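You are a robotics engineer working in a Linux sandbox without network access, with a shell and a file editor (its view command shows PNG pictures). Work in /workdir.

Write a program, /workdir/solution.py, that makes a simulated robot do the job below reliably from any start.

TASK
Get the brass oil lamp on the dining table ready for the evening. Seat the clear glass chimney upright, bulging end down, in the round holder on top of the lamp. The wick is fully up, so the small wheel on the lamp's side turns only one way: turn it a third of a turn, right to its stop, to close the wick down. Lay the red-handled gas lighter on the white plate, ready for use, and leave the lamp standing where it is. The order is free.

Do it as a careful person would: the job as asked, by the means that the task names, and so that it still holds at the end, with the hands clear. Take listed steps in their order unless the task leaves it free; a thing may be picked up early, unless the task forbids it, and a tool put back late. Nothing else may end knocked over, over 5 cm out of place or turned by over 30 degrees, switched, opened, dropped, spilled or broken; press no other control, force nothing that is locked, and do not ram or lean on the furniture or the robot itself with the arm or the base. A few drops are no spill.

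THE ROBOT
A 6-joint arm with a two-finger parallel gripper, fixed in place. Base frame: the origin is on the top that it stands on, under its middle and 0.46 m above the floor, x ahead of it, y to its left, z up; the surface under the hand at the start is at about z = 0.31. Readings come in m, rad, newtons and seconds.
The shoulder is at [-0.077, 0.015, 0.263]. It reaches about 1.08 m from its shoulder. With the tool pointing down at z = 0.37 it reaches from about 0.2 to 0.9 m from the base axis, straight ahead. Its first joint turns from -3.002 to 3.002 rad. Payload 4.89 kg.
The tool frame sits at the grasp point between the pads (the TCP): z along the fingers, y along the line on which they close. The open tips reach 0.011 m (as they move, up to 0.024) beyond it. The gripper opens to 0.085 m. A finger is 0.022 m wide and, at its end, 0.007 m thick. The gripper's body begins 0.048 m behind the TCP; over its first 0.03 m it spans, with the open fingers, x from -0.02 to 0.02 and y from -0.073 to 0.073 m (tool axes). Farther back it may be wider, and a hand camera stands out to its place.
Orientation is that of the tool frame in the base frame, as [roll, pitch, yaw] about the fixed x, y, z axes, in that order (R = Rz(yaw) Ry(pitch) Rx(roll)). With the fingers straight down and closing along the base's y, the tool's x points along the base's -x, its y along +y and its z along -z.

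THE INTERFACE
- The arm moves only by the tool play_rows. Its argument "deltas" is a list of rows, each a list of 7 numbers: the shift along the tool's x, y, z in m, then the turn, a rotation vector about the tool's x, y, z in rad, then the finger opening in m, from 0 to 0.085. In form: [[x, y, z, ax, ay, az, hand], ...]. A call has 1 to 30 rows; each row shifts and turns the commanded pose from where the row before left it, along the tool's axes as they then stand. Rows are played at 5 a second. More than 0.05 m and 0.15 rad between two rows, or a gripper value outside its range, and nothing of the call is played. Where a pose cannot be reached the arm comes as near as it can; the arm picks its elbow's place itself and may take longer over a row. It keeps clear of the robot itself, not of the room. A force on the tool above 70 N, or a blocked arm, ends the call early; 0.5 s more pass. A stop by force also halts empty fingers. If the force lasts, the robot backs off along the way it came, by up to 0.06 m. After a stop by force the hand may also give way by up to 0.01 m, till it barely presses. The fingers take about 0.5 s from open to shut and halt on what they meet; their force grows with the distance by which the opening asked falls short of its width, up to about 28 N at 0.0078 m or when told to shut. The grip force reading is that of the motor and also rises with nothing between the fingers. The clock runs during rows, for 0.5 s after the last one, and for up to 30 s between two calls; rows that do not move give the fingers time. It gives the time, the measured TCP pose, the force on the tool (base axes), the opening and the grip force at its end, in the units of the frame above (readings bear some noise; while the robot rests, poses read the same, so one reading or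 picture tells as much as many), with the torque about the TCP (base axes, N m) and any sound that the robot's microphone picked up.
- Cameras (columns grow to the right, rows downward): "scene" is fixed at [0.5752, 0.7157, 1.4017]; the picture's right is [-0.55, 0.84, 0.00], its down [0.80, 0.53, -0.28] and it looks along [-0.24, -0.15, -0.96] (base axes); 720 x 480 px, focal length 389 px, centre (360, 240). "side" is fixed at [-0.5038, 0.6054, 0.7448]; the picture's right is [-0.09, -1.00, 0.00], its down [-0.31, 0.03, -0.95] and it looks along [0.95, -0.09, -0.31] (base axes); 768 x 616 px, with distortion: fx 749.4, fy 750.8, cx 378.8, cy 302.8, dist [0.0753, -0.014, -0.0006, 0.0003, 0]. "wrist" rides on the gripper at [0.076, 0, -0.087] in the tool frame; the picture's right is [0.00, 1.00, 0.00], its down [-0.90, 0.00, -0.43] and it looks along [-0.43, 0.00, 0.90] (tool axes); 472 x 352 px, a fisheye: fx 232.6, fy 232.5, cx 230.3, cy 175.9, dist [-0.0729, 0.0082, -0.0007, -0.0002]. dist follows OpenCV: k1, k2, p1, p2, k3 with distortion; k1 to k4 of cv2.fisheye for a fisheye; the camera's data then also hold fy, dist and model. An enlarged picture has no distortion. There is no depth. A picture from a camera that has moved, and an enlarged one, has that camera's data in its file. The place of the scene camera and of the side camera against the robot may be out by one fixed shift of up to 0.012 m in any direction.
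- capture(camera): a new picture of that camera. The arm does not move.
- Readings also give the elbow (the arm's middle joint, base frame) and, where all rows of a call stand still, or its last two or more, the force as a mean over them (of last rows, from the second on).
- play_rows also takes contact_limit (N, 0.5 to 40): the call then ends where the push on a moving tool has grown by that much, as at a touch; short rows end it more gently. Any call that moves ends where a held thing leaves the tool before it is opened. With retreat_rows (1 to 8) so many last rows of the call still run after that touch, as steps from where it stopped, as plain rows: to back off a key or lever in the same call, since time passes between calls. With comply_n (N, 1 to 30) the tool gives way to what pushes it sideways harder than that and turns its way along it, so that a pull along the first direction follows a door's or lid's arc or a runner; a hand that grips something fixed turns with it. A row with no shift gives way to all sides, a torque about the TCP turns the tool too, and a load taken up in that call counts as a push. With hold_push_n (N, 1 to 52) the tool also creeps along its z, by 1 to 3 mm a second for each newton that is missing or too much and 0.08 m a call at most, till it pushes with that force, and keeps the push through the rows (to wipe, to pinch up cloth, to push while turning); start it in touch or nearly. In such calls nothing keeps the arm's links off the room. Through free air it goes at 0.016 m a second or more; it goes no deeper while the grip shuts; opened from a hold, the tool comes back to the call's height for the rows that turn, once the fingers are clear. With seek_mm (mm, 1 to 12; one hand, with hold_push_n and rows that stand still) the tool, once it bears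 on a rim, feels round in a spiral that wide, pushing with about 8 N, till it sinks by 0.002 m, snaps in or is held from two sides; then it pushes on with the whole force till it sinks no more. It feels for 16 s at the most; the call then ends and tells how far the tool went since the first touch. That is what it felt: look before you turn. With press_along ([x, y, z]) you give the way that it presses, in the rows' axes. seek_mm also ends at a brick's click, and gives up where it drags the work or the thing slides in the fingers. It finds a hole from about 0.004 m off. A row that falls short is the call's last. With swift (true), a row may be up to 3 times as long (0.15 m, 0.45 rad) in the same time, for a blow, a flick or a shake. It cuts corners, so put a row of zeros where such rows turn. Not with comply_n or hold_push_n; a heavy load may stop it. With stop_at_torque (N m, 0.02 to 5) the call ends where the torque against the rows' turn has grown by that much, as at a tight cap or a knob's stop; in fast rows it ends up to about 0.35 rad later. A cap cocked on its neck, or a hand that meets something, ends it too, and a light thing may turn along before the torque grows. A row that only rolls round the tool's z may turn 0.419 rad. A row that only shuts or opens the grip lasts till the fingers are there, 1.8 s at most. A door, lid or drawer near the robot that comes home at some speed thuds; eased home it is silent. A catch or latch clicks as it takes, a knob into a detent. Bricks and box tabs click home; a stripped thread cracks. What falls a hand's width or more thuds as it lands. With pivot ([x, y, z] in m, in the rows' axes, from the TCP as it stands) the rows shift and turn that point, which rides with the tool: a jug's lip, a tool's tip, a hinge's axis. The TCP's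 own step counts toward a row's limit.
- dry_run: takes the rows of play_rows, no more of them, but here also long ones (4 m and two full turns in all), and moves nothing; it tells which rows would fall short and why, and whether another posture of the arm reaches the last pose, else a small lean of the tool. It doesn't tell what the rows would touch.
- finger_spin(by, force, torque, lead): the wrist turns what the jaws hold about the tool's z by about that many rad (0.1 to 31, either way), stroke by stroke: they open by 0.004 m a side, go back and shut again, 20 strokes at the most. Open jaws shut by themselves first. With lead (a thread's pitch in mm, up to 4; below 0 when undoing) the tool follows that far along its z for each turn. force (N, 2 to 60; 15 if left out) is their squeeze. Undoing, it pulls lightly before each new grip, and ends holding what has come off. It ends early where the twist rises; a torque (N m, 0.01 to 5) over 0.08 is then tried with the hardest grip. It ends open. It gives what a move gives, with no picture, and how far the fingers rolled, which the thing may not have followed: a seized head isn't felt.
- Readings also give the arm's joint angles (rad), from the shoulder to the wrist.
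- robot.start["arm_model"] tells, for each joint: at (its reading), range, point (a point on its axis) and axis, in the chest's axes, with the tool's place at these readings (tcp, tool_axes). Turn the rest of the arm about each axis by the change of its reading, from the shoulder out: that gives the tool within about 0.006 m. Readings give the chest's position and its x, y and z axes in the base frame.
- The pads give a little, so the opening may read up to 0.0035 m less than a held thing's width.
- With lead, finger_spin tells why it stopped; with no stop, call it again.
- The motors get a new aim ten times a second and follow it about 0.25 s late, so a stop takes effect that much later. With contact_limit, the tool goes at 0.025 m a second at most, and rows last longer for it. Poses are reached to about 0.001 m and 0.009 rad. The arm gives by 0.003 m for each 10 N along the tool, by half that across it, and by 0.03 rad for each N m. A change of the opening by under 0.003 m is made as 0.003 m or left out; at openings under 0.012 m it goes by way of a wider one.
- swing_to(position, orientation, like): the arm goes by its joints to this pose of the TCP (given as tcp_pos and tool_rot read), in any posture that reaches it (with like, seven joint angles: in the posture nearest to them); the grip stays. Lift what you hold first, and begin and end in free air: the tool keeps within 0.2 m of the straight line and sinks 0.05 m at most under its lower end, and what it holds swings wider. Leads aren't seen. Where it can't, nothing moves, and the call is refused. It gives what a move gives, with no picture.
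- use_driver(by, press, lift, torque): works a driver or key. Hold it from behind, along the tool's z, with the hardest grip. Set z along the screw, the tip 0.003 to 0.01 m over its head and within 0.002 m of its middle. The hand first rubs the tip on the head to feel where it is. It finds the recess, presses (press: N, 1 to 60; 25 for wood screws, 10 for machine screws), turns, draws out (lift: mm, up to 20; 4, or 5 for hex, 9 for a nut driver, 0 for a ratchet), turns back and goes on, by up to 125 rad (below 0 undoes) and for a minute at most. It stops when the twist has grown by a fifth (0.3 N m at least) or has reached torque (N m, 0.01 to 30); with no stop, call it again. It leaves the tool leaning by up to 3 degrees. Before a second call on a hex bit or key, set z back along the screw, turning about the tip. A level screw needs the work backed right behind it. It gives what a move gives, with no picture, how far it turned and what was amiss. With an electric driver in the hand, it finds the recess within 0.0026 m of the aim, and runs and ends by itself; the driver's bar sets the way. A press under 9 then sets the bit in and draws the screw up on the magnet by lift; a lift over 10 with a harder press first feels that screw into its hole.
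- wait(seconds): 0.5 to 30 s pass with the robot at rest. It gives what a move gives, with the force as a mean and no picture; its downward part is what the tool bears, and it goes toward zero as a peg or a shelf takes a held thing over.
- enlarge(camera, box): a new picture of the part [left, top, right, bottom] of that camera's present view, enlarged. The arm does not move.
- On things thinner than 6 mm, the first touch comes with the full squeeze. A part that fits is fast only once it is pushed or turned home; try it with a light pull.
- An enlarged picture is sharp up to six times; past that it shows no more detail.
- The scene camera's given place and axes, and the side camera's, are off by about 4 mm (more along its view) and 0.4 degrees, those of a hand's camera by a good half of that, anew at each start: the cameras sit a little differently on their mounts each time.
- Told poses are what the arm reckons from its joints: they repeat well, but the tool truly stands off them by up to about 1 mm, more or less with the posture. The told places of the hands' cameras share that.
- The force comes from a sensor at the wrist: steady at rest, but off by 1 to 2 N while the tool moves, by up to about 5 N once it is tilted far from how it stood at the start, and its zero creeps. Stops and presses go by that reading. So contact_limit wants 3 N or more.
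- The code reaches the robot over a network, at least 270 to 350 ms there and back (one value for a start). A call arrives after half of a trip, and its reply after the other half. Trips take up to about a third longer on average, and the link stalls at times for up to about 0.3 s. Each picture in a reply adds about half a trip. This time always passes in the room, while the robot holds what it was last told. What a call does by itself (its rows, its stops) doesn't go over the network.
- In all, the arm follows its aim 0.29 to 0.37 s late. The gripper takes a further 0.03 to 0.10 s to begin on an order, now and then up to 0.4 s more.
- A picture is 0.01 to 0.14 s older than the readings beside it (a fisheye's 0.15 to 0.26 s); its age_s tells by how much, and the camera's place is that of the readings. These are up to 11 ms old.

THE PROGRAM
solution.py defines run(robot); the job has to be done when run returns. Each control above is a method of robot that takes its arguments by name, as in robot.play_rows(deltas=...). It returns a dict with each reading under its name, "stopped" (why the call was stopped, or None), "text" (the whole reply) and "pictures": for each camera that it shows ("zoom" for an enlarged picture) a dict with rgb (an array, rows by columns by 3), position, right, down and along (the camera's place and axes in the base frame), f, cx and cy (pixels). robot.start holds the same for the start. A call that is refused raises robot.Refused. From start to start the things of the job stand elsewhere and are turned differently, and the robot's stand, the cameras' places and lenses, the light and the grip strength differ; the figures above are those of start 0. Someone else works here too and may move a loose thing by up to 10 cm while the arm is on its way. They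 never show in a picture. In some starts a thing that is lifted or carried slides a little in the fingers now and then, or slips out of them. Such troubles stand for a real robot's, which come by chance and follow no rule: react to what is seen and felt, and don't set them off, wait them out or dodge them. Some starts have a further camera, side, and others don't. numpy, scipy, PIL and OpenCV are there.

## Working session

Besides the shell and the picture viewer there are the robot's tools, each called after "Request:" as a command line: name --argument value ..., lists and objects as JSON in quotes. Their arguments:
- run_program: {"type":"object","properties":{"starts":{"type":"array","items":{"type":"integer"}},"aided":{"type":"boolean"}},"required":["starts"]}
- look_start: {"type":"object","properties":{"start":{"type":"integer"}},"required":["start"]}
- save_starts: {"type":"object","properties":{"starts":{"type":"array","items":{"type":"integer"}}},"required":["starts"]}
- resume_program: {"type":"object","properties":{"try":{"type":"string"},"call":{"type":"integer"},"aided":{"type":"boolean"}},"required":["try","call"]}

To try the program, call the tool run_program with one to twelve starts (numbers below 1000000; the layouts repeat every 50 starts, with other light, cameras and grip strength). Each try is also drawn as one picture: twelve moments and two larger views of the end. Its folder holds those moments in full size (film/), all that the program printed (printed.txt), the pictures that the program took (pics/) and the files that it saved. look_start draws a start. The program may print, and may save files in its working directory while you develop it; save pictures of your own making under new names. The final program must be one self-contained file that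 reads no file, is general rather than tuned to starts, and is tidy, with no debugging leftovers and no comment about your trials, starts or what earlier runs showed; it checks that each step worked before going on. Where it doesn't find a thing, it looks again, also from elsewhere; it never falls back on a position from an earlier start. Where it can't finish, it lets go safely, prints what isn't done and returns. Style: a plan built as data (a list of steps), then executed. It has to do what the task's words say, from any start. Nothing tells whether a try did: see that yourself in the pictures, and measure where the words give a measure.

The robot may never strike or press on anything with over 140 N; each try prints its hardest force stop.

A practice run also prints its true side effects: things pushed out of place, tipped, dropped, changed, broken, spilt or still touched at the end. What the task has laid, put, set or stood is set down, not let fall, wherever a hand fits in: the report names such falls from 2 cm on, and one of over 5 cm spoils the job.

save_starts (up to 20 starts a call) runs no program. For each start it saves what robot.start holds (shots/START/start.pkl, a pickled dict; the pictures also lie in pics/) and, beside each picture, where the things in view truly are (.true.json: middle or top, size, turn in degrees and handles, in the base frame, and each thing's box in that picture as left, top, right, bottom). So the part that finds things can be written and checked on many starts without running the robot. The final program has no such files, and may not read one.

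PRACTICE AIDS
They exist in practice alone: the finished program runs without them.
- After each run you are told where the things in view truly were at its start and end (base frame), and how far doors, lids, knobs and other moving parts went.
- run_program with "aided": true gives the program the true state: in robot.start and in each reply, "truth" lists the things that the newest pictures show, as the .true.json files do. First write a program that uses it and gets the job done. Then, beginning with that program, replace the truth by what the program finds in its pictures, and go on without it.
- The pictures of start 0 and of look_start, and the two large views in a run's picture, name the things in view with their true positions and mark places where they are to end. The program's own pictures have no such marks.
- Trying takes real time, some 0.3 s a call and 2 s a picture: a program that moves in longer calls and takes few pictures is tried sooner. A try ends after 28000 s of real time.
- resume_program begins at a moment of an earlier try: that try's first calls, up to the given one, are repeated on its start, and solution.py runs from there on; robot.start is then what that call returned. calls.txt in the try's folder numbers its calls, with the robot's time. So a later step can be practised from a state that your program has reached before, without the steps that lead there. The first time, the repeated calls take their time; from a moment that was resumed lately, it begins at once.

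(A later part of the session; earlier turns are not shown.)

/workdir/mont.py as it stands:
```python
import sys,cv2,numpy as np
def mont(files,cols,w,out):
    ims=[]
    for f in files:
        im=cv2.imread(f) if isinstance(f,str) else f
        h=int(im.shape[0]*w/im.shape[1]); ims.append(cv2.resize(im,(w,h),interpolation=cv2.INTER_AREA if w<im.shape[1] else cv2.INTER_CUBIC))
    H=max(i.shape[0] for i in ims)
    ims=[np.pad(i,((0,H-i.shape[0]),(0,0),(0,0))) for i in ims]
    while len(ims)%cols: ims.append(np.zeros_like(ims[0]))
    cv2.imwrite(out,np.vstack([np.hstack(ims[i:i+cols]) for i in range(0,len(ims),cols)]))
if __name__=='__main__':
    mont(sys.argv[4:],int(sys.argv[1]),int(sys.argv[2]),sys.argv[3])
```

```bash
cd /workdir; cat > tab.py <<'E'
import json,pickle,glob,os,numpy as np
for i in range(60):
    if not os.path.exists(f'shots/{i}'): continue
    s=pickle.load(open(f'shots/{i}/start.pkl','rb'))
    t={x['name']:x for x in json.load(open(f'shots/{i}/pics/000_scene.true.json'))['things']}
    c=np.array(t['lamp chimney']['centre']);g=np.array(t['oil lamp gallery']['top']);l=t['gas lighter'];p=np.array(t['side plate']['centre'])
    y=t['oil lamp gallery']['yaw']; rel=(y+180-np.degrees(np.arctan2(g[1],g[0]))+180)%360-180
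    f=lambda v:'(%.2f %.2f)'%(v[0],v[1])
    print(i,len(s['pictures']),'ch',f(c),'%.2f'%np.hypot(*c[:2]),'lamp',f(g),'%.2f'%np.hypot(*g[:2]),'rel%4d'%rel,'li',f(l['centre']),int(l['yaw']),'pl',f(p),'z',t['side plate']['foot_top_z'][0],t['lamp chimney']['tilt'])
E
python3 tab.py
```

```text
0 3 ch (0.73 0.73) 1.03 lamp (0.56 0.57) 0.79 rel   0 li (0.42 0.82) 0 pl (0.20 0.58) z 0.31 0
1 3 ch (0.76 0.72) 1.05 lamp (0.38 0.56) 0.67 rel -39 li (0.33 0.82) 0 pl (0.09 0.54) z 0.31 0
2 3 ch (0.76 0.60) 0.97 lamp (0.33 0.61) 0.70 rel -21 li (0.46 0.69) -101 pl (0.01 0.61) z 0.31 0
3 3 ch (0.59 0.50) 0.78 lamp (0.41 0.42) 0.59 rel  11 li (0.38 0.82) 0 pl (0.12 0.52) z 0.31 0
4 3 ch (0.51 0.51) 0.72 lamp (0.46 0.66) 0.81 rel  91 li (0.38 0.82) 0 pl (0.03 0.58) z 0.31 0
5 3 ch (0.81 0.49) 0.95 lamp (0.53 0.50) 0.73 rel  -9 li (0.42 0.82) 0 pl (0.23 0.54) z 0.31 0
6 3 ch (0.66 0.60) 0.89 lamp (0.52 0.61) 0.80 rel -34 li (0.20 0.73) 141 pl (0.08 0.46) z 0.31 0
7 3 ch (0.59 0.69) 0.91 lamp (0.48 0.52) 0.71 rel -26 li (0.42 0.82) 0 pl (0.22 0.50) z 0.31 0
8 3 ch (0.53 0.49) 0.72 lamp (0.55 0.65) 0.85 rel  79 li (0.42 0.82) 0 pl (0.31 0.67) z 0.31 0
9 3 ch (0.54 0.59) 0.80 lamp (0.41 0.73) 0.83 rel  16 li (0.42 0.82) 0 pl (0.37 0.47) z 0.31 0
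10 3 ch (0.55 0.54) 0.77 lamp (0.49 0.66) 0.82 rel  22 li (0.30 0.65) 128 pl (0.06 0.57) z 0.31 0
11 3 ch (0.77 0.73) 1.06 lamp (0.48 0.59) 0.76 rel 102 li (0.48 0.78) 7 pl (0.13 0.57) z 0.31 0
12 3 ch (0.76 0.62) 0.98 lamp (0.43 0.52) 0.68 rel  65 li (0.42 0.82) 0 pl (0.19 0.58) z 0.31 0
13 3 ch (0.75 0.64) 0.98 lamp (0.28 0.59) 0.66 rel  72 li (0.29 0.76) -167 pl (-0.00 0.62) z 0.31 0
14 3 ch (0.73 0.64) 0.97 lamp (0.47 0.71) 0.85 rel -23 li (0.18 0.79) 179 pl (0.09 0.55) z 0.31 0
15 3 ch (0.78 0.57) 0.97 lamp (0.58 0.53) 0.78 rel  -4 li (0.19 0.72) 167 pl (0.24 0.50) z 0.31 0
16 3 ch (0.65 0.45) 0.79 lamp (0.50 0.64) 0.81 rel  96 li (0.25 0.78) 176 pl (0.08 0.61) z 0.31 0
17 3 ch (0.54 0.54) 0.77 lamp (0.38 0.60) 0.71 rel  90 li (0.43 0.79) 3 pl (0.14 0.60) z 0.31 0
18 3 ch (0.61 0.58) 0.84 lamp (0.41 0.56) 0.69 rel   3 li (0.42 0.82) 0 pl (0.19 0.63) z 0.31 0
19 3 ch (0.59 0.56) 0.81 lamp (0.45 0.65) 0.79 rel  34 li (0.46 0.75) 168 pl (0.34 0.46) z 0.31 0
20 3 ch (0.68 0.75) 1.02 lamp (0.39 0.53) 0.66 rel  33 li (0.28 0.80) 180 pl (0.14 0.49) z 0.31 0
21 3 ch (0.20 -0.86) 0.88 lamp (0.38 -0.32) 0.49 rel -62 li (0.55 -0.44) 13 pl (0.55 -0.10) z 0.31 0
22 3 ch (0.78 0.68) 1.04 lamp (0.43 0.64) 0.77 rel -39 li (0.42 0.82) 0 pl (0.13 0.57) z 0.31 0
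23 3 ch (0.86 0.58) 1.04 lamp (0.51 0.57) 0.77 rel -33 li (0.42 0.82) 0 pl (0.22 0.44) z 0.31 0
24 3 ch (0.74 0.66) 0.99 lamp (0.32 0.56) 0.64 rel -17 li (0.56 0.76) 1 pl (0.08 0.64) z 0.31 0
25 3 ch (0.72 0.70) 1.01 lamp (0.31 0.51) 0.60 rel  28 li (0.35 0.79) -175 pl (0.09 0.50) z 0.31 0
26 3 ch (0.78 0.55) 0.95 lamp (0.41 0.50) 0.65 rel  48 li (0.48 0.69) -155 pl (0.13 0.56) z 0.31 0
27 3 ch (0.54 -0.16) 0.56 lamp (0.84 -0.03) 0.84 rel  15 li (0.88 -0.21) -132 pl (0.91 0.25) z 0.31 0
28 3 ch (0.15 -0.78) 0.80 lamp (0.29 -0.33) 0.44 rel  12 li (0.56 -0.60) -135 pl (0.44 -0.18) z 0.31 0
29 3 ch (0.49 0.60) 0.77 lamp (0.12 0.71) 0.72 rel  39 li (0.37 0.87) -102 pl (0.04 0.43) z 0.31 0
30 3 ch (0.82 0.65) 1.04 lamp (0.59 0.54) 0.80 rel  -8 li (0.46 0.69) 161 pl (0.23 0.44) z 0.31 0
31 3 ch (0.67 0.72) 0.98 lamp (0.30 0.68) 0.74 rel  27 li (0.26 0.77) 0 pl (0.05 0.47) z 0.31 0
32 3 ch (0.83 0.55) 0.99 lamp (0.53 0.47) 0.71 rel 114 li (0.31 0.77) -8 pl (0.16 0.58) z 0.31 0
33 3 ch (0.61 0.46) 0.76 lamp (0.49 0.65) 0.81 rel 110 li (0.42 0.82) 0 pl (0.16 0.58) z 0.31 0
34 3 ch (0.63 0.42) 0.75 lamp (0.49 0.43) 0.65 rel  13 li (0.42 0.82) 0 pl (0.24 0.58) z 0.31 0
35 3 ch (0.49 0.75) 0.89 lamp (0.53 0.58) 0.79 rel  82 li (0.42 0.82) 0 pl (0.31 0.42) z 0.31 0
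36 3 ch (0.67 0.74) 1.00 lamp (0.26 0.52) 0.58 rel -40 li (0.32 0.71) 46 pl (0.02 0.53) z 0.31 0
37 3 ch (0.57 0.54) 0.79 lamp (0.42 0.56) 0.70 rel  59 li (0.47 0.77) 0 pl (0.09 0.52) z 0.31 0
38 3 ch (0.74 0.65) 0.99 lamp (0.48 0.58) 0.76 rel   3 li (0.23 0.73) -158 pl (0.16 0.45) z 0.31 0
39 3 ch (0.61 0.47) 0.77 lamp (0.38 0.45) 0.59 rel  20 li (0.42 0.82) 0 pl (0.19 0.54) z 0.31 0
40 3 ch (0.51 0.47) 0.70 lamp (0.30 0.45) 0.54 rel -30 li (0.43 0.72) 25 pl (0.08 0.53) z 0.31 0
41 3 ch (0.53 0.74) 0.91 lamp (0.44 0.56) 0.71 rel  40 li (0.19 0.69) 147 pl (0.11 0.46) z 0.31 0
42 3 ch (0.76 0.69) 1.02 lamp (0.41 0.53) 0.67 rel  23 li (0.50 0.63) -93 pl (0.18 0.50) z 0.31 0
43 3 ch (0.82 0.51) 0.96 lamp (0.37 0.46) 0.59 rel  -1 li (0.30 0.69) -142 pl (0.04 0.54) z 0.31 0
44 3 ch (0.57 0.28) 0.63 lamp (0.50 0.46) 0.68 rel   8 li (0.76 0.45) -94 pl (0.43 0.78) z 0.31 0
45 3 ch (0.79 0.67) 1.03 lamp (0.56 0.53) 0.77 rel  97 li (0.42 0.82) 0 pl (0.09 0.55) z 0.31 0
46 3 ch (0.71 0.42) 0.82 lamp (0.58 0.51) 0.77 rel  -8 li (0.33 0.74) -1 pl (0.24 0.42) z 0.31 0
47 3 ch (0.75 0.43) 0.87 lamp (0.54 0.54) 0.77 rel  85 li (0.42 0.82) 0 pl (0.22 0.47) z 0.31 0
48 3 ch (0.72 0.64) 0.96 lamp (0.47 0.62) 0.78 rel  78 li (0.42 0.82) 0 pl (0.07 0.64) z 0.31 0
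49 3 ch (0.71 0.44) 0.84 lamp (0.40 0.70) 0.80 rel  46 li (0.38 0.82) 0 pl (0.18 0.44) z 0.31 0
```

```bash
cd /workdir; cat > solution.py <<'E'
import numpy as np, pickle
def run(robot):
    s=robot.start
    print(s.keys()); print(s['truth'] if not isinstance(s['truth'],dict) else s['truth'].keys())
    out=[]
    for cam,box in [('side',[290,270,410,380]),('side',[310,275,390,335]),('side',[170,210,310,340]),('side',[90,345,220,455]),('side',[240,400,450,540]),
                    ('scene',[285,280,345,340]),('scene',[300,385,360,445]),('scene',[375,280,470,380])]:
        r=robot.enlarge(camera=cam,box=box)
        print(r['text']); z=r['pictures']['zoom']; print({k:(v if k!='rgb' else v.shape) for k,v in z.items()})
        out.append(z)
    print(r.keys())
    r=robot.capture(camera='wrist'); print(r['text'],r.keys())
    r=robot.enlarge(camera='wrist',box=[136,100,336,250]);z=r['pictures']['zoom']; print({k:(v if k!='rgb' else v.shape) for k,v in z.items()})
    r=robot.dry_run(deltas=[[-0.3,0,0,0,0,0,0.085],[-0.9,0,0,0,0,0,0.085]]); print(r)
    r=robot.play_rows(deltas=[[-0.01,0,0,0,0,0,0.02]]*3); print({k:v for k,v in r.items() if k!='pictures'}, r['pictures'].keys())
    r=robot.wait(seconds=0.5); print(r['text'])
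E
```

```text
(no output)
```

Request:
run_program --starts '[0]' --aided true

```text
start 0: the program ran to its end; ended at 8 s after 13 calls; force stops 0; side effects: none; picture: runs/004_start0/film.png
truly, at the start (base frame, m): lamp chimney middle [0.728, 0.732, 0.4], turned -122.0 degrees; oil lamp gallery top [0.556, 0.567, 0.404], turned -134.0 degrees; wick wheel middle [0.513, 0.522, 0.408], turned to 120.0 degrees (shut 0.0, open 120.0); gas lighter middle [0.425, 0.82, 0.324], turned 0.0 degrees; side plate middle [0.204, 0.578, 0.322], turned -21.0 degrees
truly, at the end (base frame, m): lamp chimney middle [0.728, 0.732, 0.4], turned -122.0 degrees; oil lamp gallery top [0.556, 0.567, 0.404], turned -134.0 degrees; wick wheel middle [0.513, 0.522, 0.408], turned to 120.0 degrees (shut 0.0, open 120.0); gas lighter middle [0.425, 0.82, 0.324], turned 0.0 degrees; side plate middle [0.204, 0.578, 0.322], turned -21.0 degrees
truly, parts that move: wick wheel turns from 0 (shut) to 120 (open) degrees: 120 at the start, 120 to 120 on the way, 120 at the end
8]], 'moves': 'turns', 'axis': [0.7, 0.72, 0.0], 'pivot': [0.514, 0.524, 0.408], 'now': 120.0, 'shut_open': [0.0, 120.0]}, {'name': 'gas lighter', 'centre': [0.425, 0.82, 0.324], 'size': [0.25, 0.022, 0.028], 'yaw': 0.0, 'tilt': 0, 'foot_top_z': [0.31, 0.338]}, {'name': 'side plate', 'centre': [0.204, 0.578, 0.322], 'size': [0.2, 0.2, 0.024], 'yaw': -21.0, 'tilt': 0, 'foot_top_z': [0.31, 0.335]}], 'pictures': {}}
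{'stopped': None, 'text': "clock: 6.8\ntcp_pos: [-0.0027, 0.3867, 0.6623]\ntool_rot: [3.141, -0.002, 3.142]\nft_force: [0.2, -0.1, 0.4]\ntorque: [-0.01, 0.03, 0.02]\ngrip_width: 0.0199\nfinger_force: 0.0\njoint angles: [1.382, -0.133, 0.0, 1.107, 0.974, 1.569, 1.382]\nelbow: [0.043, -0.054, 0.684]\njoints allow a turn about the tool's z of: [1.571, -4.363]\nchest position: [0.0001, -0.0001, 0.2628]\nchest axes: [[1.0, 0.0, 0.0], [0.0, 1.0, 0.0], [0.0, 0.0, 1.0]]", 'clock': 6.8, 'tcp_pos': [-0.0027, 0.3867, 0.6623], 'tool_rot': [3.141, -0.002, 3.142], 'ft_force': [0.2, -0.1, 0.4], 'torque': [-0.01, 0.03, 0.02], 'grip_width': 0.0199, 'finger_force': 0.0, 'joint angles': [1.382, -0.133, 0.0, 1.107, 0.974, 1.569, 1.382], 'elbow': [0.043, -0.054, 0.684], "joints allow a turn about the tool's z of": [1.571, -4.363], 'chest position': [0.0001, -0.0001, 0.2628], 'chest axes': [[1.0, 0.0, 0.0], [0.0, 1.0, 0.0], [0.0, 0.0, 1.0]], 'truth': [{'name': 'lamp chimney', 'centre': [0.728, 0.732, 0.4], 'size': [0.072, 0.072, 0.18], 'yaw': -122.0, 'tilt': 0, 'foot_top_z': [0.31, 0.49]}, {'name': 'oil lamp gallery', 'top': [0.556, 0.567, 0.404], 'size': [0.008, 0.008], 'yaw': -134.0}, {'name': 'wick wheel', 'centre': [0.513, 0.522, 0.408], 'handles': [[0.511, 0.521, 0.408]], 'moves': 'turns', 'axis': [0.7, 0.72, 0.0], 'pivot': [0.514, 0.524, 0.408], 'now': 120.0, 'shut_open': [0.0, 120.0]}, {'name': 'gas lighter', 'centre': [0.425, 0.82, 0.324], 'size': [0.25, 0.022, 0.028], 'yaw': 0.0, 'tilt': 0, 'foot_top_z': [0.31, 0.338]}, {'name': 'side plate', 'centre': [0.204, 0.578, 0.322], 'size': [0.2, 0.2, 0.024], 'yaw': -21.0, 'tilt': 0, 'foot_top_z': [0.31, 0.335]}]} dict_keys([])
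clock: 8.1
tcp_pos: [-0.0026, 0.3868, 0.6623]
tool_rot: [3.141, 0.0, 3.142]
ft_force: [0.0, 0.3, 0.5]
mean force: [-0.04, 0.05, 0.4]
torque: [-0.06, 0.02, 0.01]
grip_width: 0.0199
finger_force: 0.1
joint angles: [1.382, -0.133, 0.0, 1.107, 0.974, 1.571, 1.382]
elbow: [0.043, -0.054, 0.684]
chest position: [0.0001, -0.0001, 0.2628]
chest axes: [[1.0, 0.0, 0.0], [0.0, 1.0, 0.0], [0.0, 0.0, 1.0]]
```

```bash
cd /workdir; ls runs/004_start0 runs/004_start0/pics runs/004_start0/film; cat runs/004_start0/calls.txt | cut -c1-200; cut -c1-420 runs/004_start0/printed.txt | grep -v truth | head -24; python3 mont.py 3 620 m.png $(ls runs/004_start0/pics/*zoom*.png | head -9)
```

```text
runs/004_start0:
calls.txt
film
film.png
pics
printed.txt
solution.py

runs/004_start0/film:
00_0s.png
01_0s.png
02_0s.png
03_5s.png
04_5s.png
05_5s.png
06_5s.png
07_5s.png
08_5s.png
09_8s.png
10_8s.png
11_8s.png

runs/004_start0/pics:
000_scene.json
000_scene.png
000_side.json
000_side.png
000_wrist.json
000_wrist.png
001_zoom.json
001_zoom.png
002_zoom.json
002_zoom.png
003_zoom.json
003_zoom.png
004_zoom.json
004_zoom.png
005_zoom.json
005_zoom.png
006_zoom.json
006_zoom.png
007_zoom.json
007_zoom.png
008_zoom.json
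008_zoom.png
009_wrist.json
009_wrist.png
010_zoom.json
010_zoom.png
1 0.2 s enlarge
2 0.7 s enlarge
3 1.2 s enlarge
4 1.7 s enlarge
5 2.1 s enlarge
6 2.6 s enlarge
7 3.1 s enlarge
8 3.6 s enlarge
9 4.1 s capture
10 4.6 s enlarge
11 5.1 s dry_run
12 6.8 s play_rows
13 8.1 s wait
[{'name': 'lamp chimney', 'centre': [0.728, 0.732, 0.4], 'size': [0.072, 0.072, 0.18], 'yaw': -122.0, 'tilt': 0, 'foot_top_z': [0.31, 0.49]}, {'name': 'oil lamp gallery', 'top': [0.556, 0.567, 0.404], 'size': [0.008, 0.008], 'yaw': -134.0}, {'name': 'wick wheel', 'centre': [0.513, 0.522, 0.408], 'handles': [[0.511, 0.521, 0.408]], 'moves': 'turns', 'axis': [0.7, 0.72, 0.0], 'pivot': [0.514, 0.524, 0.408], 'now': 120.
5.60 times; it has an f, cx and cy of its own
{'position': array([-0.5038,  0.6054,  0.7448]), 'right': array([-0.0936, -0.9956,  0.    ]), 'down': array([-0.3055,  0.0287, -0.9518]), 'along': array([ 0.9476, -0.0891, -0.3068]), 'f': 4198.6, 'cx': 545.1, 'cy': 183.1, 'age_s': 0.052, 'rgb': (614, 768, 3)}
9.60 times; it has an f, cx and cy of its own
{'position': array([-0.5038,  0.6054,  0.7448]), 'right': array([-0.0936, -0.9956,  0.    ]), 'down': array([-0.3055,  0.0287, -0.9518]), 'along': array([ 0.9476, -0.0891, -0.3068]), 'f': 7197.8, 'cx': 660.6, 'cy': 286.1, 'age_s': 0.068, 'rgb': (614, 768, 3)}
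4.74 times; it has an f, cx and cy of its own
{'position': array([-0.5038,  0.6054,  0.7448]), 'right': array([-0.0936, -0.9956,  0.    ]), 'down': array([-0.3055,  0.0287, -0.9518]), 'along': array([ 0.9476, -0.0891, -0.3068]), 'f': 3553.4, 'cx': 1039.2, 'cy': 438.1, 'age_s': 0.093, 'rgb': (614, 768, 3)}
5.62 times; it has an f, cx and cy of its own
{'position': array([-0.5038,  0.6054,  0.7448]), 'right': array([-0.0936, -0.9956,  0.    ]), 'down': array([-0.3055,  0.0287, -0.9518]), 'along': array([ 0.9476, -0.0891, -0.3068]), 'f': 4211.0, 'cx': 1630.7, 'cy': -234.7, 'age_s': 0.053, 'rgb': (614, 768, 3)}
3.67 times; it has an f, cx and cy of its own
{'position': array([-0.5038,  0.6054,  0.7448]), 'right': array([-0.0936, -0.9956,  0.    ]), 'down': array([-0.3055,  0.0287, -0.9518]), 'along': array([ 0.9476, -0.0891, -0.3068]), 'f': 2748.9, 'cx': 507.3, 'cy': -301.6, 'age_s': 0.078, 'rgb': (614, 768, 3)}
8.00 times; it has an f, cx and cy of its own
{'position': array([0.5752, 0.7157, 1.4017]), 'right': array([-0.5492,  0.8357,  0.    ]), 'down': array([ 0.8018,  0.5269, -0.2821]), 'along': array([-0.2357, -0.1549, -0.9594]), 'f': 3112.0, 'cx': 720.0, 'cy': -320.0, 'age_s': 0.101, 'rgb': (480, 720, 3)}
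8.00 times; it has an f, cx and cy of its own
{'position': array([0.5752, 0.7157, 1.4017]), 'right': array([-0.5492,  0.8357,  0.    ]), 'down': array([ 0.8018,  0.5269, -0.2821]), 'along': array([-0.2357, -0.1549, -0.9594]), 'f': 3112.0, 'cx': 600.0, 'cy': -1160.0, 'age_s': 0.06, 'rgb': (480, 720, 3)}
4.80 times; it has an f, cx and cy of its own
{'position': array([0.5752, 0.7157, 1.4017]), 'right': array([-0.5492,  0.8357,  0.    ]), 'down': array([ 0.8018,  0.5269, -0.2821]), 'along': array([-0.2357, -0.1549, -0.9594]), 'f': 1867.2, 'cx': 60.0, 'cy': -192.0, 'age_s': 0.096, 'rgb': (480, 720, 3)}
{'position': array([-0.1082,  0.3867,  0.7487]), 'right': array([ 1.1e-03,  1.0e+00, -5.0e-04]), 'down': array([ 9.025e-01, -8.000e-04,  4.308e-01]), 'along': array([ 4.308e-01, -9.000e-04, -9.025e-01]), 'f': 481.2, 'cx': 220.0, 'cy': 238.2, 'age_s': 0.187, 'rgb': (472, 472, 3)}
{'stopped': None, 'text': "clock: 6.8\ntcp_pos: [-0.0027, 0.3867, 0.6623]\ntool_rot: [3.141, -0.002, 3.142]\nft_force: [0.2, -0.1, 0.4]\ntorque: [-0.01, 0.03, 0.02]\ngrip_width: 0.0199\nfinger_force: 0.0\njoint angles: [1.382, -0.133, 0.0, 1.107, 0.974, 1.569, 1.382]\nelbow: [0.043, -0.054, 0.684]\njoints allow a turn about the tool's z of: [1.571, -4.363]\nchest position: [0.0001, -0.0001, 0.2628]\nchest axes: [[1.0
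clock: 8.1
tcp_pos: [-0.0026, 0.3868, 0.6623]
tool_rot: [3.141, 0.0, 3.142]
ft_force: [0.0, 0.3, 0.5]
mean force: [-0.04, 0.05, 0.4]
```

View /workdir/m.png

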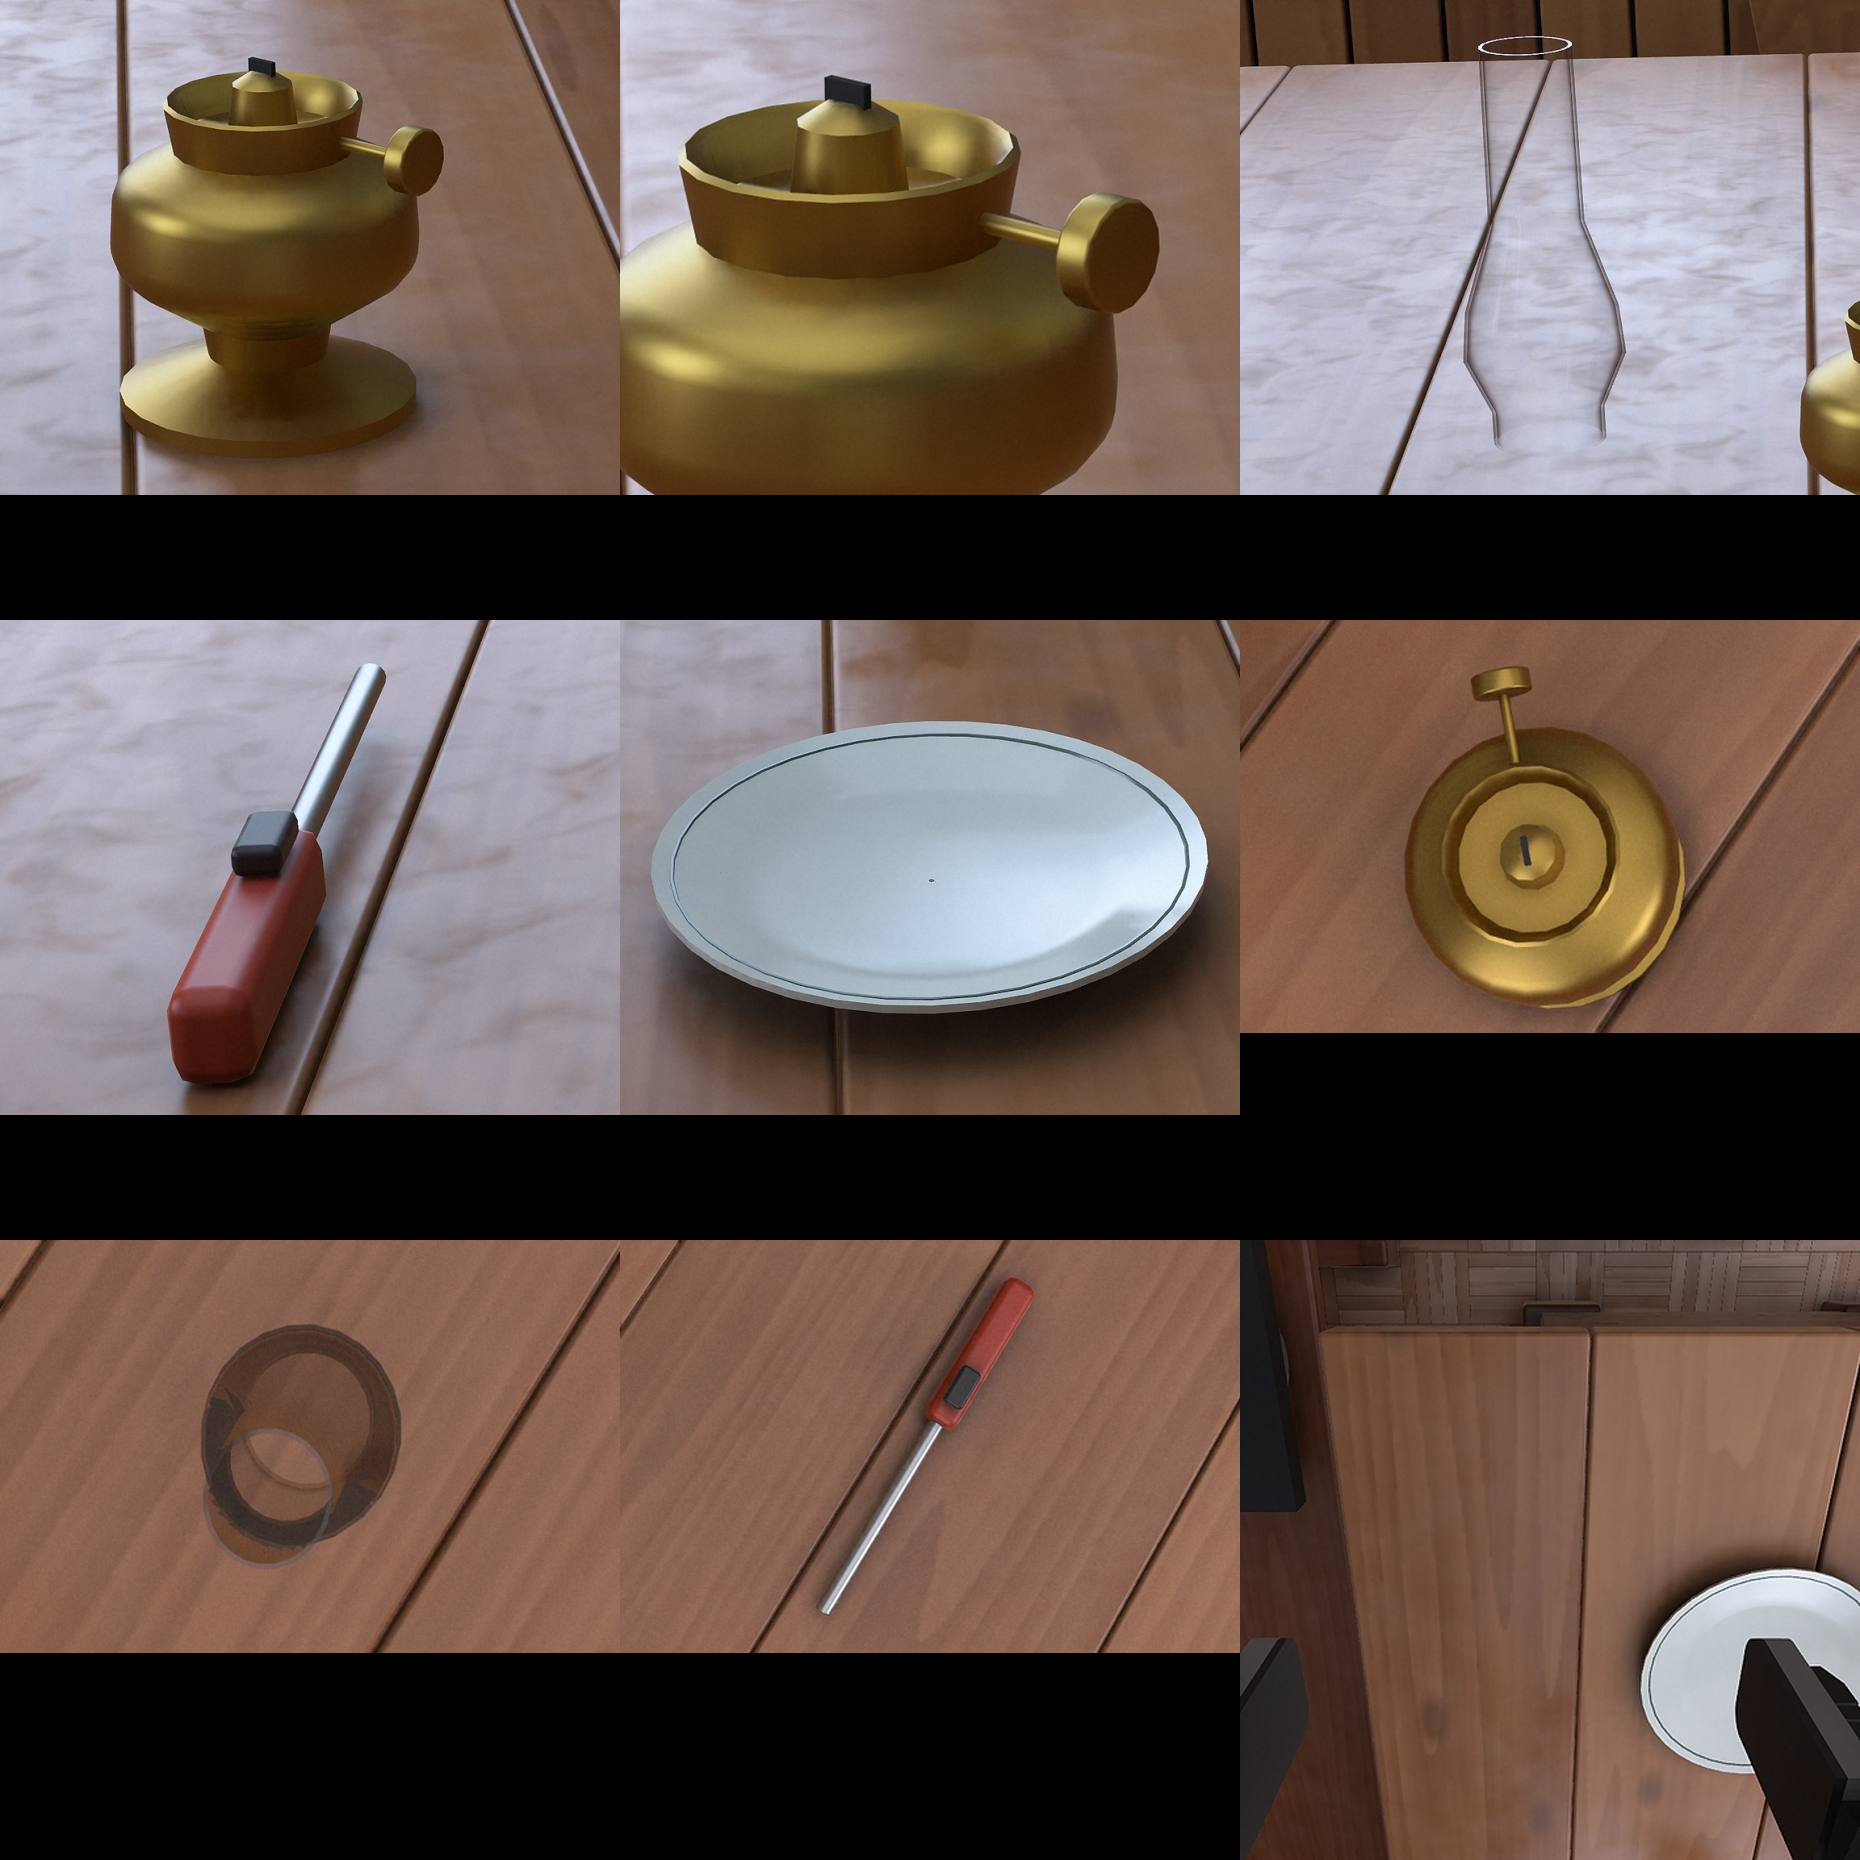

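```bash
cd /workdir; cat > util.py <<'E'
import json,cv2,numpy as np,pickle,glob
def load(p):
    p=p.replace('.png','').replace('.json','')
    d=json.load(open(p+'.json'))
    for k in('position','right','down','along'): d[k]=np.array(d[k],float)
    if 'dist' in d: d['dist']=np.array(d['dist'],float)
    d['rgb']=cv2.imread(p+'.png')[:,:,::-1].copy()
    return d
def truth(i): return {x['name']:x for x in json.load(open(f'/workdir/shots/{i%50}/pics/000_scene.true.json'))['things']}
def proj(c,P):
    d=np.asarray(P,float)-c['position']; z=d@c['along']
    return np.stack([c['cx']+c['f']*(d@c['right'])/z,c['cy']+c['f']*(d@c['down'])/z],-1)
def ray(c,u,v):
    d=c['along']+(u-c['cx'])/c['f']*c['right']+(v-c['cy'])/c['f']*c['down']; return d/np.linalg.norm(d)
E
python3 - <<'E'
from util import *
# rectify side zooms onto the vertical plane through the axis
def rect(c,ctr,r,z0,z1,s):
    d=np.array(ctr)-c['position'][:2]; d/=np.linalg.norm(d); t=np.array([d[1],-d[0]])
    a=np.arange(-r,r,s); z=np.arange(z1,z0,-s)
    A,Z=np.meshgrid(a,z); P=np.stack([ctr[0]+A*t[0],ctr[1]+A*t[1],Z],-1)
    uv=proj(c,P).astype(np.float32); im=cv2.remap(c['rgb'][:,:,::-1],uv[...,0],uv[...,1],cv2.INTER_CUBIC).copy()
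    for zz in np.arange(z0,z1,0.01):
        y=int(round((z1-zz)/s)); cv2.line(im,(0,y),(25,y),(0,255,0),1); cv2.putText(im,'%.2f'%zz,(28,y+4),0,0.4,(0,255,0))
    for aa in np.arange(-0.07,0.071,0.01):
        x=int(round((aa+r)/s)); cv2.line(im,(x,0),(x,15 if abs(aa)>1e-6 else 30),(0,255,0),1)
    return im
a=rect(load('runs/004_start0/pics/001_zoom'),(0.556,0.567),0.075,0.28,0.50,0.00025)
b=rect(load('runs/004_start0/pics/003_zoom'),(0.728,0.732),0.075,0.28,0.50,0.00025)
cv2.imwrite('m.png',np.hstack([a,b]))
E
```

```text
(no output)
```

View /workdir/m.png

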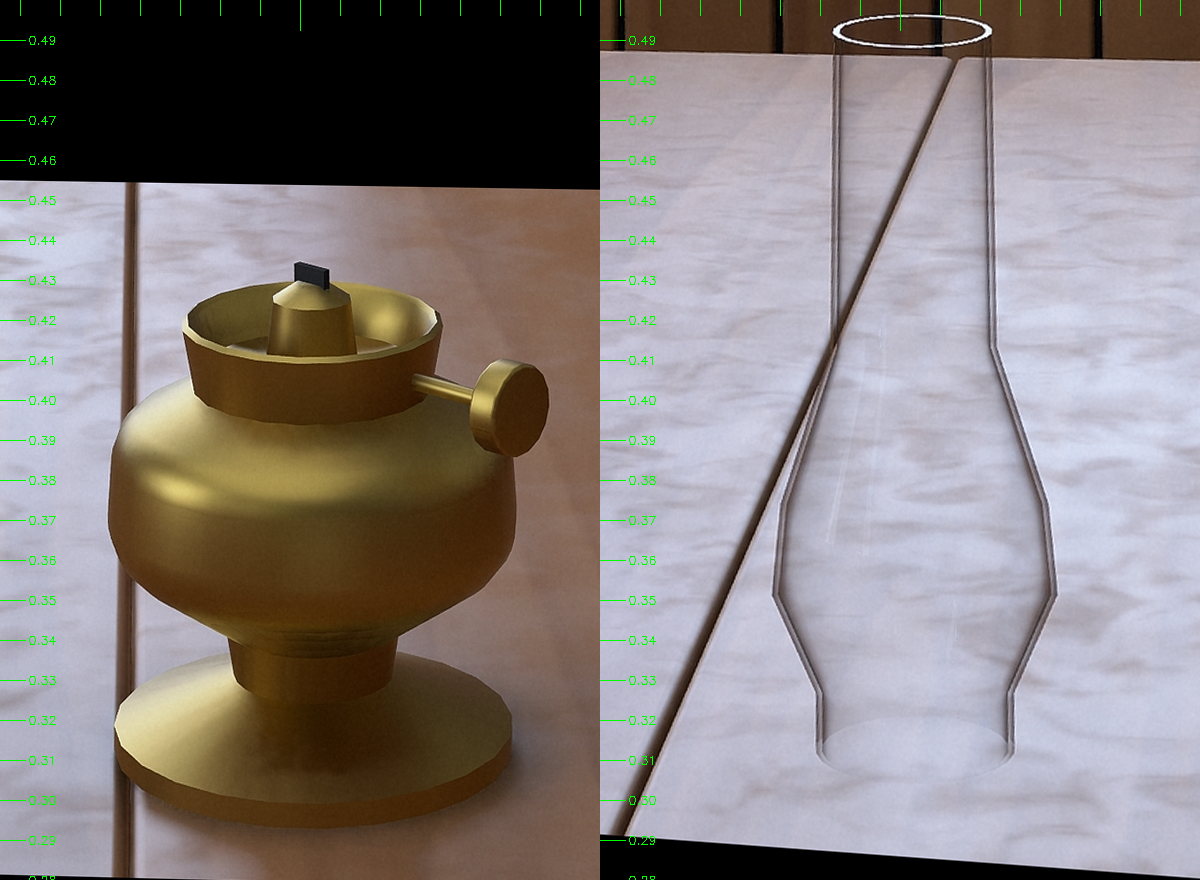

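```bash
cd /workdir; python3 - <<'E'
from util import *
for i in range(50):
    t=truth(i); y=np.radians(t['oil lamp gallery']['yaw']); w=t['wick wheel']
    s=pickle.load(open(f'shots/{i}/start.pkl','rb')); m=s['arm_model']
    d=np.dot(w['axis'][:2],[np.cos(y),np.sin(y)])
    if abs(d+1)>0.02 or w['now']!=120 or w['shut_open']!=[0,120]: print('odd',i,w)
    if i in(0,21,27,28,44): print(i,m['point'][0],m['range'],s['joint angles'],s['pictures']['side']['position'])
    p=s['pictures']['wrist']
    if i<6: print(p['f'],p['cx'],p['cy'],p['dist'],p['rgb'].shape)
g=np.array([truth(i)['oil lamp gallery']['top'] for i in range(50)])
for k in('centre','pivot','handles'):
    w=np.array([truth(i)['wick wheel'][k] for i in range(50)]).reshape(50,3); print(k,np.hypot(*(w-g)[:,:2].T).mean())
c=np.array([truth(i)['lamp chimney']['centre'] for i in range(50)]); print(np.sort(np.hypot(*(c-g)[:,:2].T))[:10])
E
python3 -c "
import cv2; a=cv2.imread('runs/004_start0/film.png'); print(a.shape); print(cv2.imread('runs/004_start0/film/00_0s.png').shape)"
```

```text
0 [0.06, 0.0, 0.0] [[-2.96706, 2.96706], [-1.65806, 1.95477], [0.0, 0.0], [0.03491, 2.86234], [-1.15192, 4.76475], [-2.96706, 2.96706], [-3.05433, 3.05433]] [1.463, -0.119, 0.0, 1.096, 0.976, 1.571, 1.463] [-0.5038  0.6054  0.7448]
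232.6 230.3 175.9 [-0.0729  0.0082 -0.0007 -0.0002] (352, 472, 3)
232.6 230.3 175.9 [-0.0729  0.0082 -0.0007 -0.0002] (352, 472, 3)
232.6 230.3 175.9 [-0.0729  0.0082 -0.0007 -0.0002] (352, 472, 3)
232.6 230.3 175.9 [-0.0729  0.0082 -0.0007 -0.0002] (352, 472, 3)
232.6 230.3 175.9 [-0.0729  0.0082 -0.0007 -0.0002] (352, 472, 3)
232.6 230.3 175.9 [-0.0729  0.0082 -0.0007 -0.0002] (352, 472, 3)
21 [0.06, 0.0, 0.0] [[-2.96706, 2.96706], [-1.65806, 1.95477], [0.0, 0.0], [0.03491, 2.86234], [-1.15192, 4.76475], [-2.96706, 2.96706], [-3.05433, 3.05433]] [0.229, -0.07, 0.0, 1.415, 1.346, 1.571, 0.229] [ 1.2082 -0.7303  0.9226]
27 [0.06, 0.0, 0.0] [[-2.96706, 2.96706], [-1.65806, 1.95477], [0.0, 0.0], [0.03491, 2.86234], [-1.15192, 4.76475], [-2.96706, 2.96706], [-3.05433, 3.05433]] [-0.244, -0.15, 0.0, 1.288, 1.138, 1.571, -0.244] [1.5894 0.2899 0.7808]
28 [0.06, 0.0, 0.0] [[-2.96706, 2.96706], [-1.65806, 1.95477], [0.0, 0.0], [0.03491, 2.86234], [-1.15192, 4.76475], [-2.96706, 2.96706], [-3.05433, 3.05433]] [-1.363, -0.298, 0.0, 1.398, 1.1, 1.571, -1.363] [1.0198 0.0136 0.8028]
44 [0.06, 0.0, 0.0] [[-2.96706, 2.96706], [-1.65806, 1.95477], [0.0, 0.0], [0.03491, 2.86234], [-1.15192, 4.76475], [-2.96706, 2.96706], [-3.05433, 3.05433]] [0.34, -0.318, 0.0, 1.41, 1.091, 1.573, 0.34] [0.5405 1.3452 0.7751]
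centre 0.062321458045134476
pivot 0.06003699661307278
handles 0.06400351131706429
[0.13237825 0.13843771 0.14102837 0.15604166 0.15811388 0.16012495
 0.1618178  0.16313491 0.16686522 0.16936647]
(1000, 1280, 3)
(400, 640, 3)
```

View /workdir/runs/004_start0/film.png

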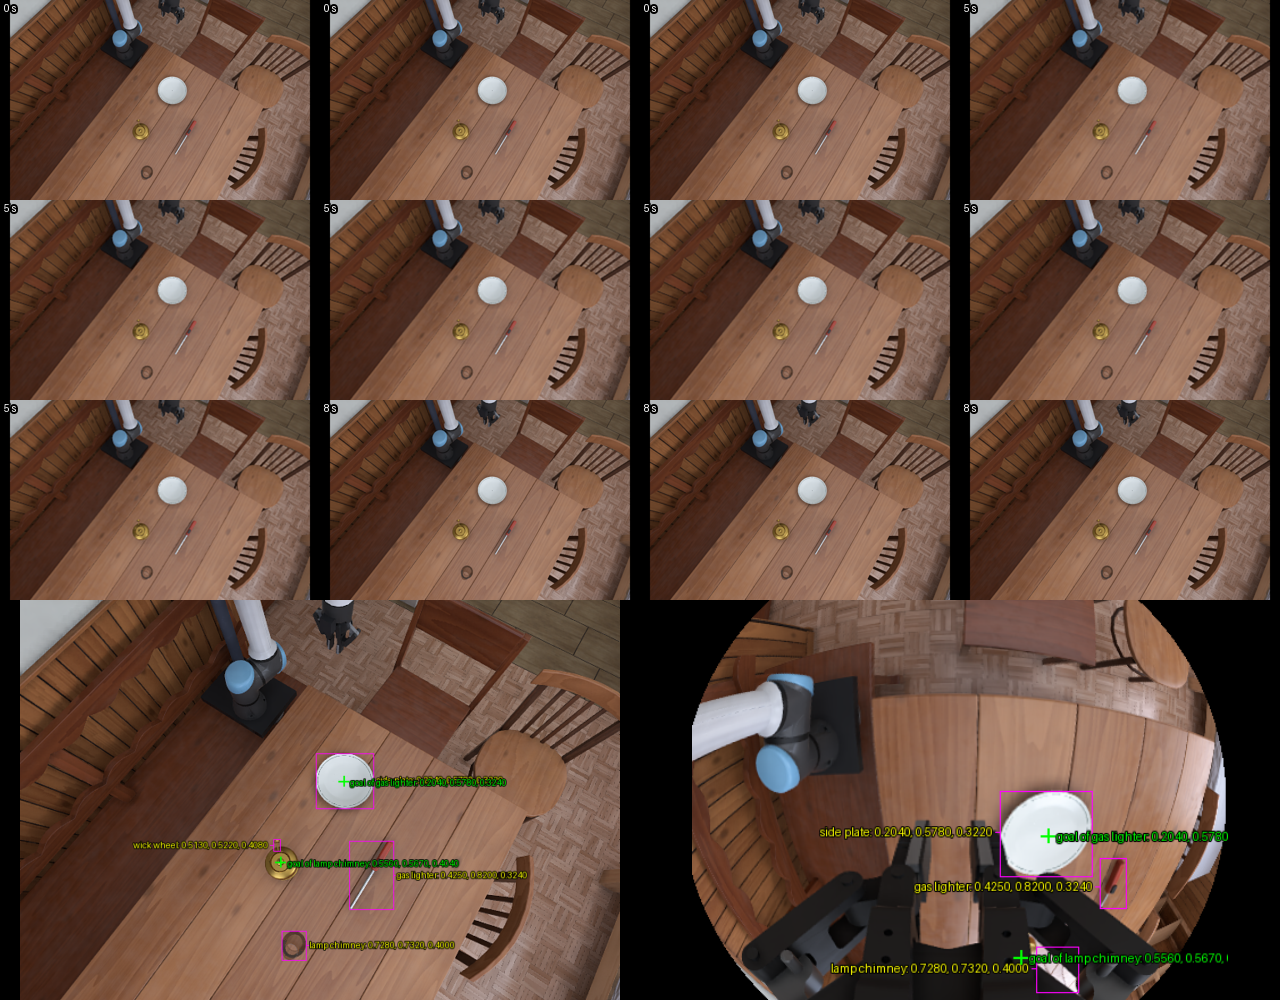

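```bash
cd /workdir; python3 - <<'E'
from util import *
from mont import mont
ims=[]
for i in (0,11,23,30,20,21,27,28,44,29,45,36):
    c=load(f'shots/{i}/pics/000_scene'); s=0.003
    x=np.arange(-0.3,1.2,s); y0=1.1 if i not in(21,28,27) else 0.5
    y=np.arange(y0,y0-1.5,-s); X,Y=np.meshgrid(x,y)
    uv=proj(c,np.stack([X,Y,0*X+0.31],-1)).astype(np.float32)
    im=cv2.remap(c['rgb'][:,:,::-1],uv[...,0],uv[...,1],cv2.INTER_LINEAR).copy()
    P=lambda a,b:(int((a+0.3)/s),int((y0-b)/s))
    for a in np.arange(-0.3,1.2,0.1):
        for b in np.arange(-1,1.2,0.1): cv2.circle(im,P(a,b),1,(0,255,255),-1)
    cv2.circle(im,P(0.06,0),4,(0,255,0),-1); cv2.putText(im,str(i),(5,25),0,0.8,(0,255,0),2)
    ims.append(im)
mont(ims,4,450,'m.png')
E
```

```text
(no output)
```

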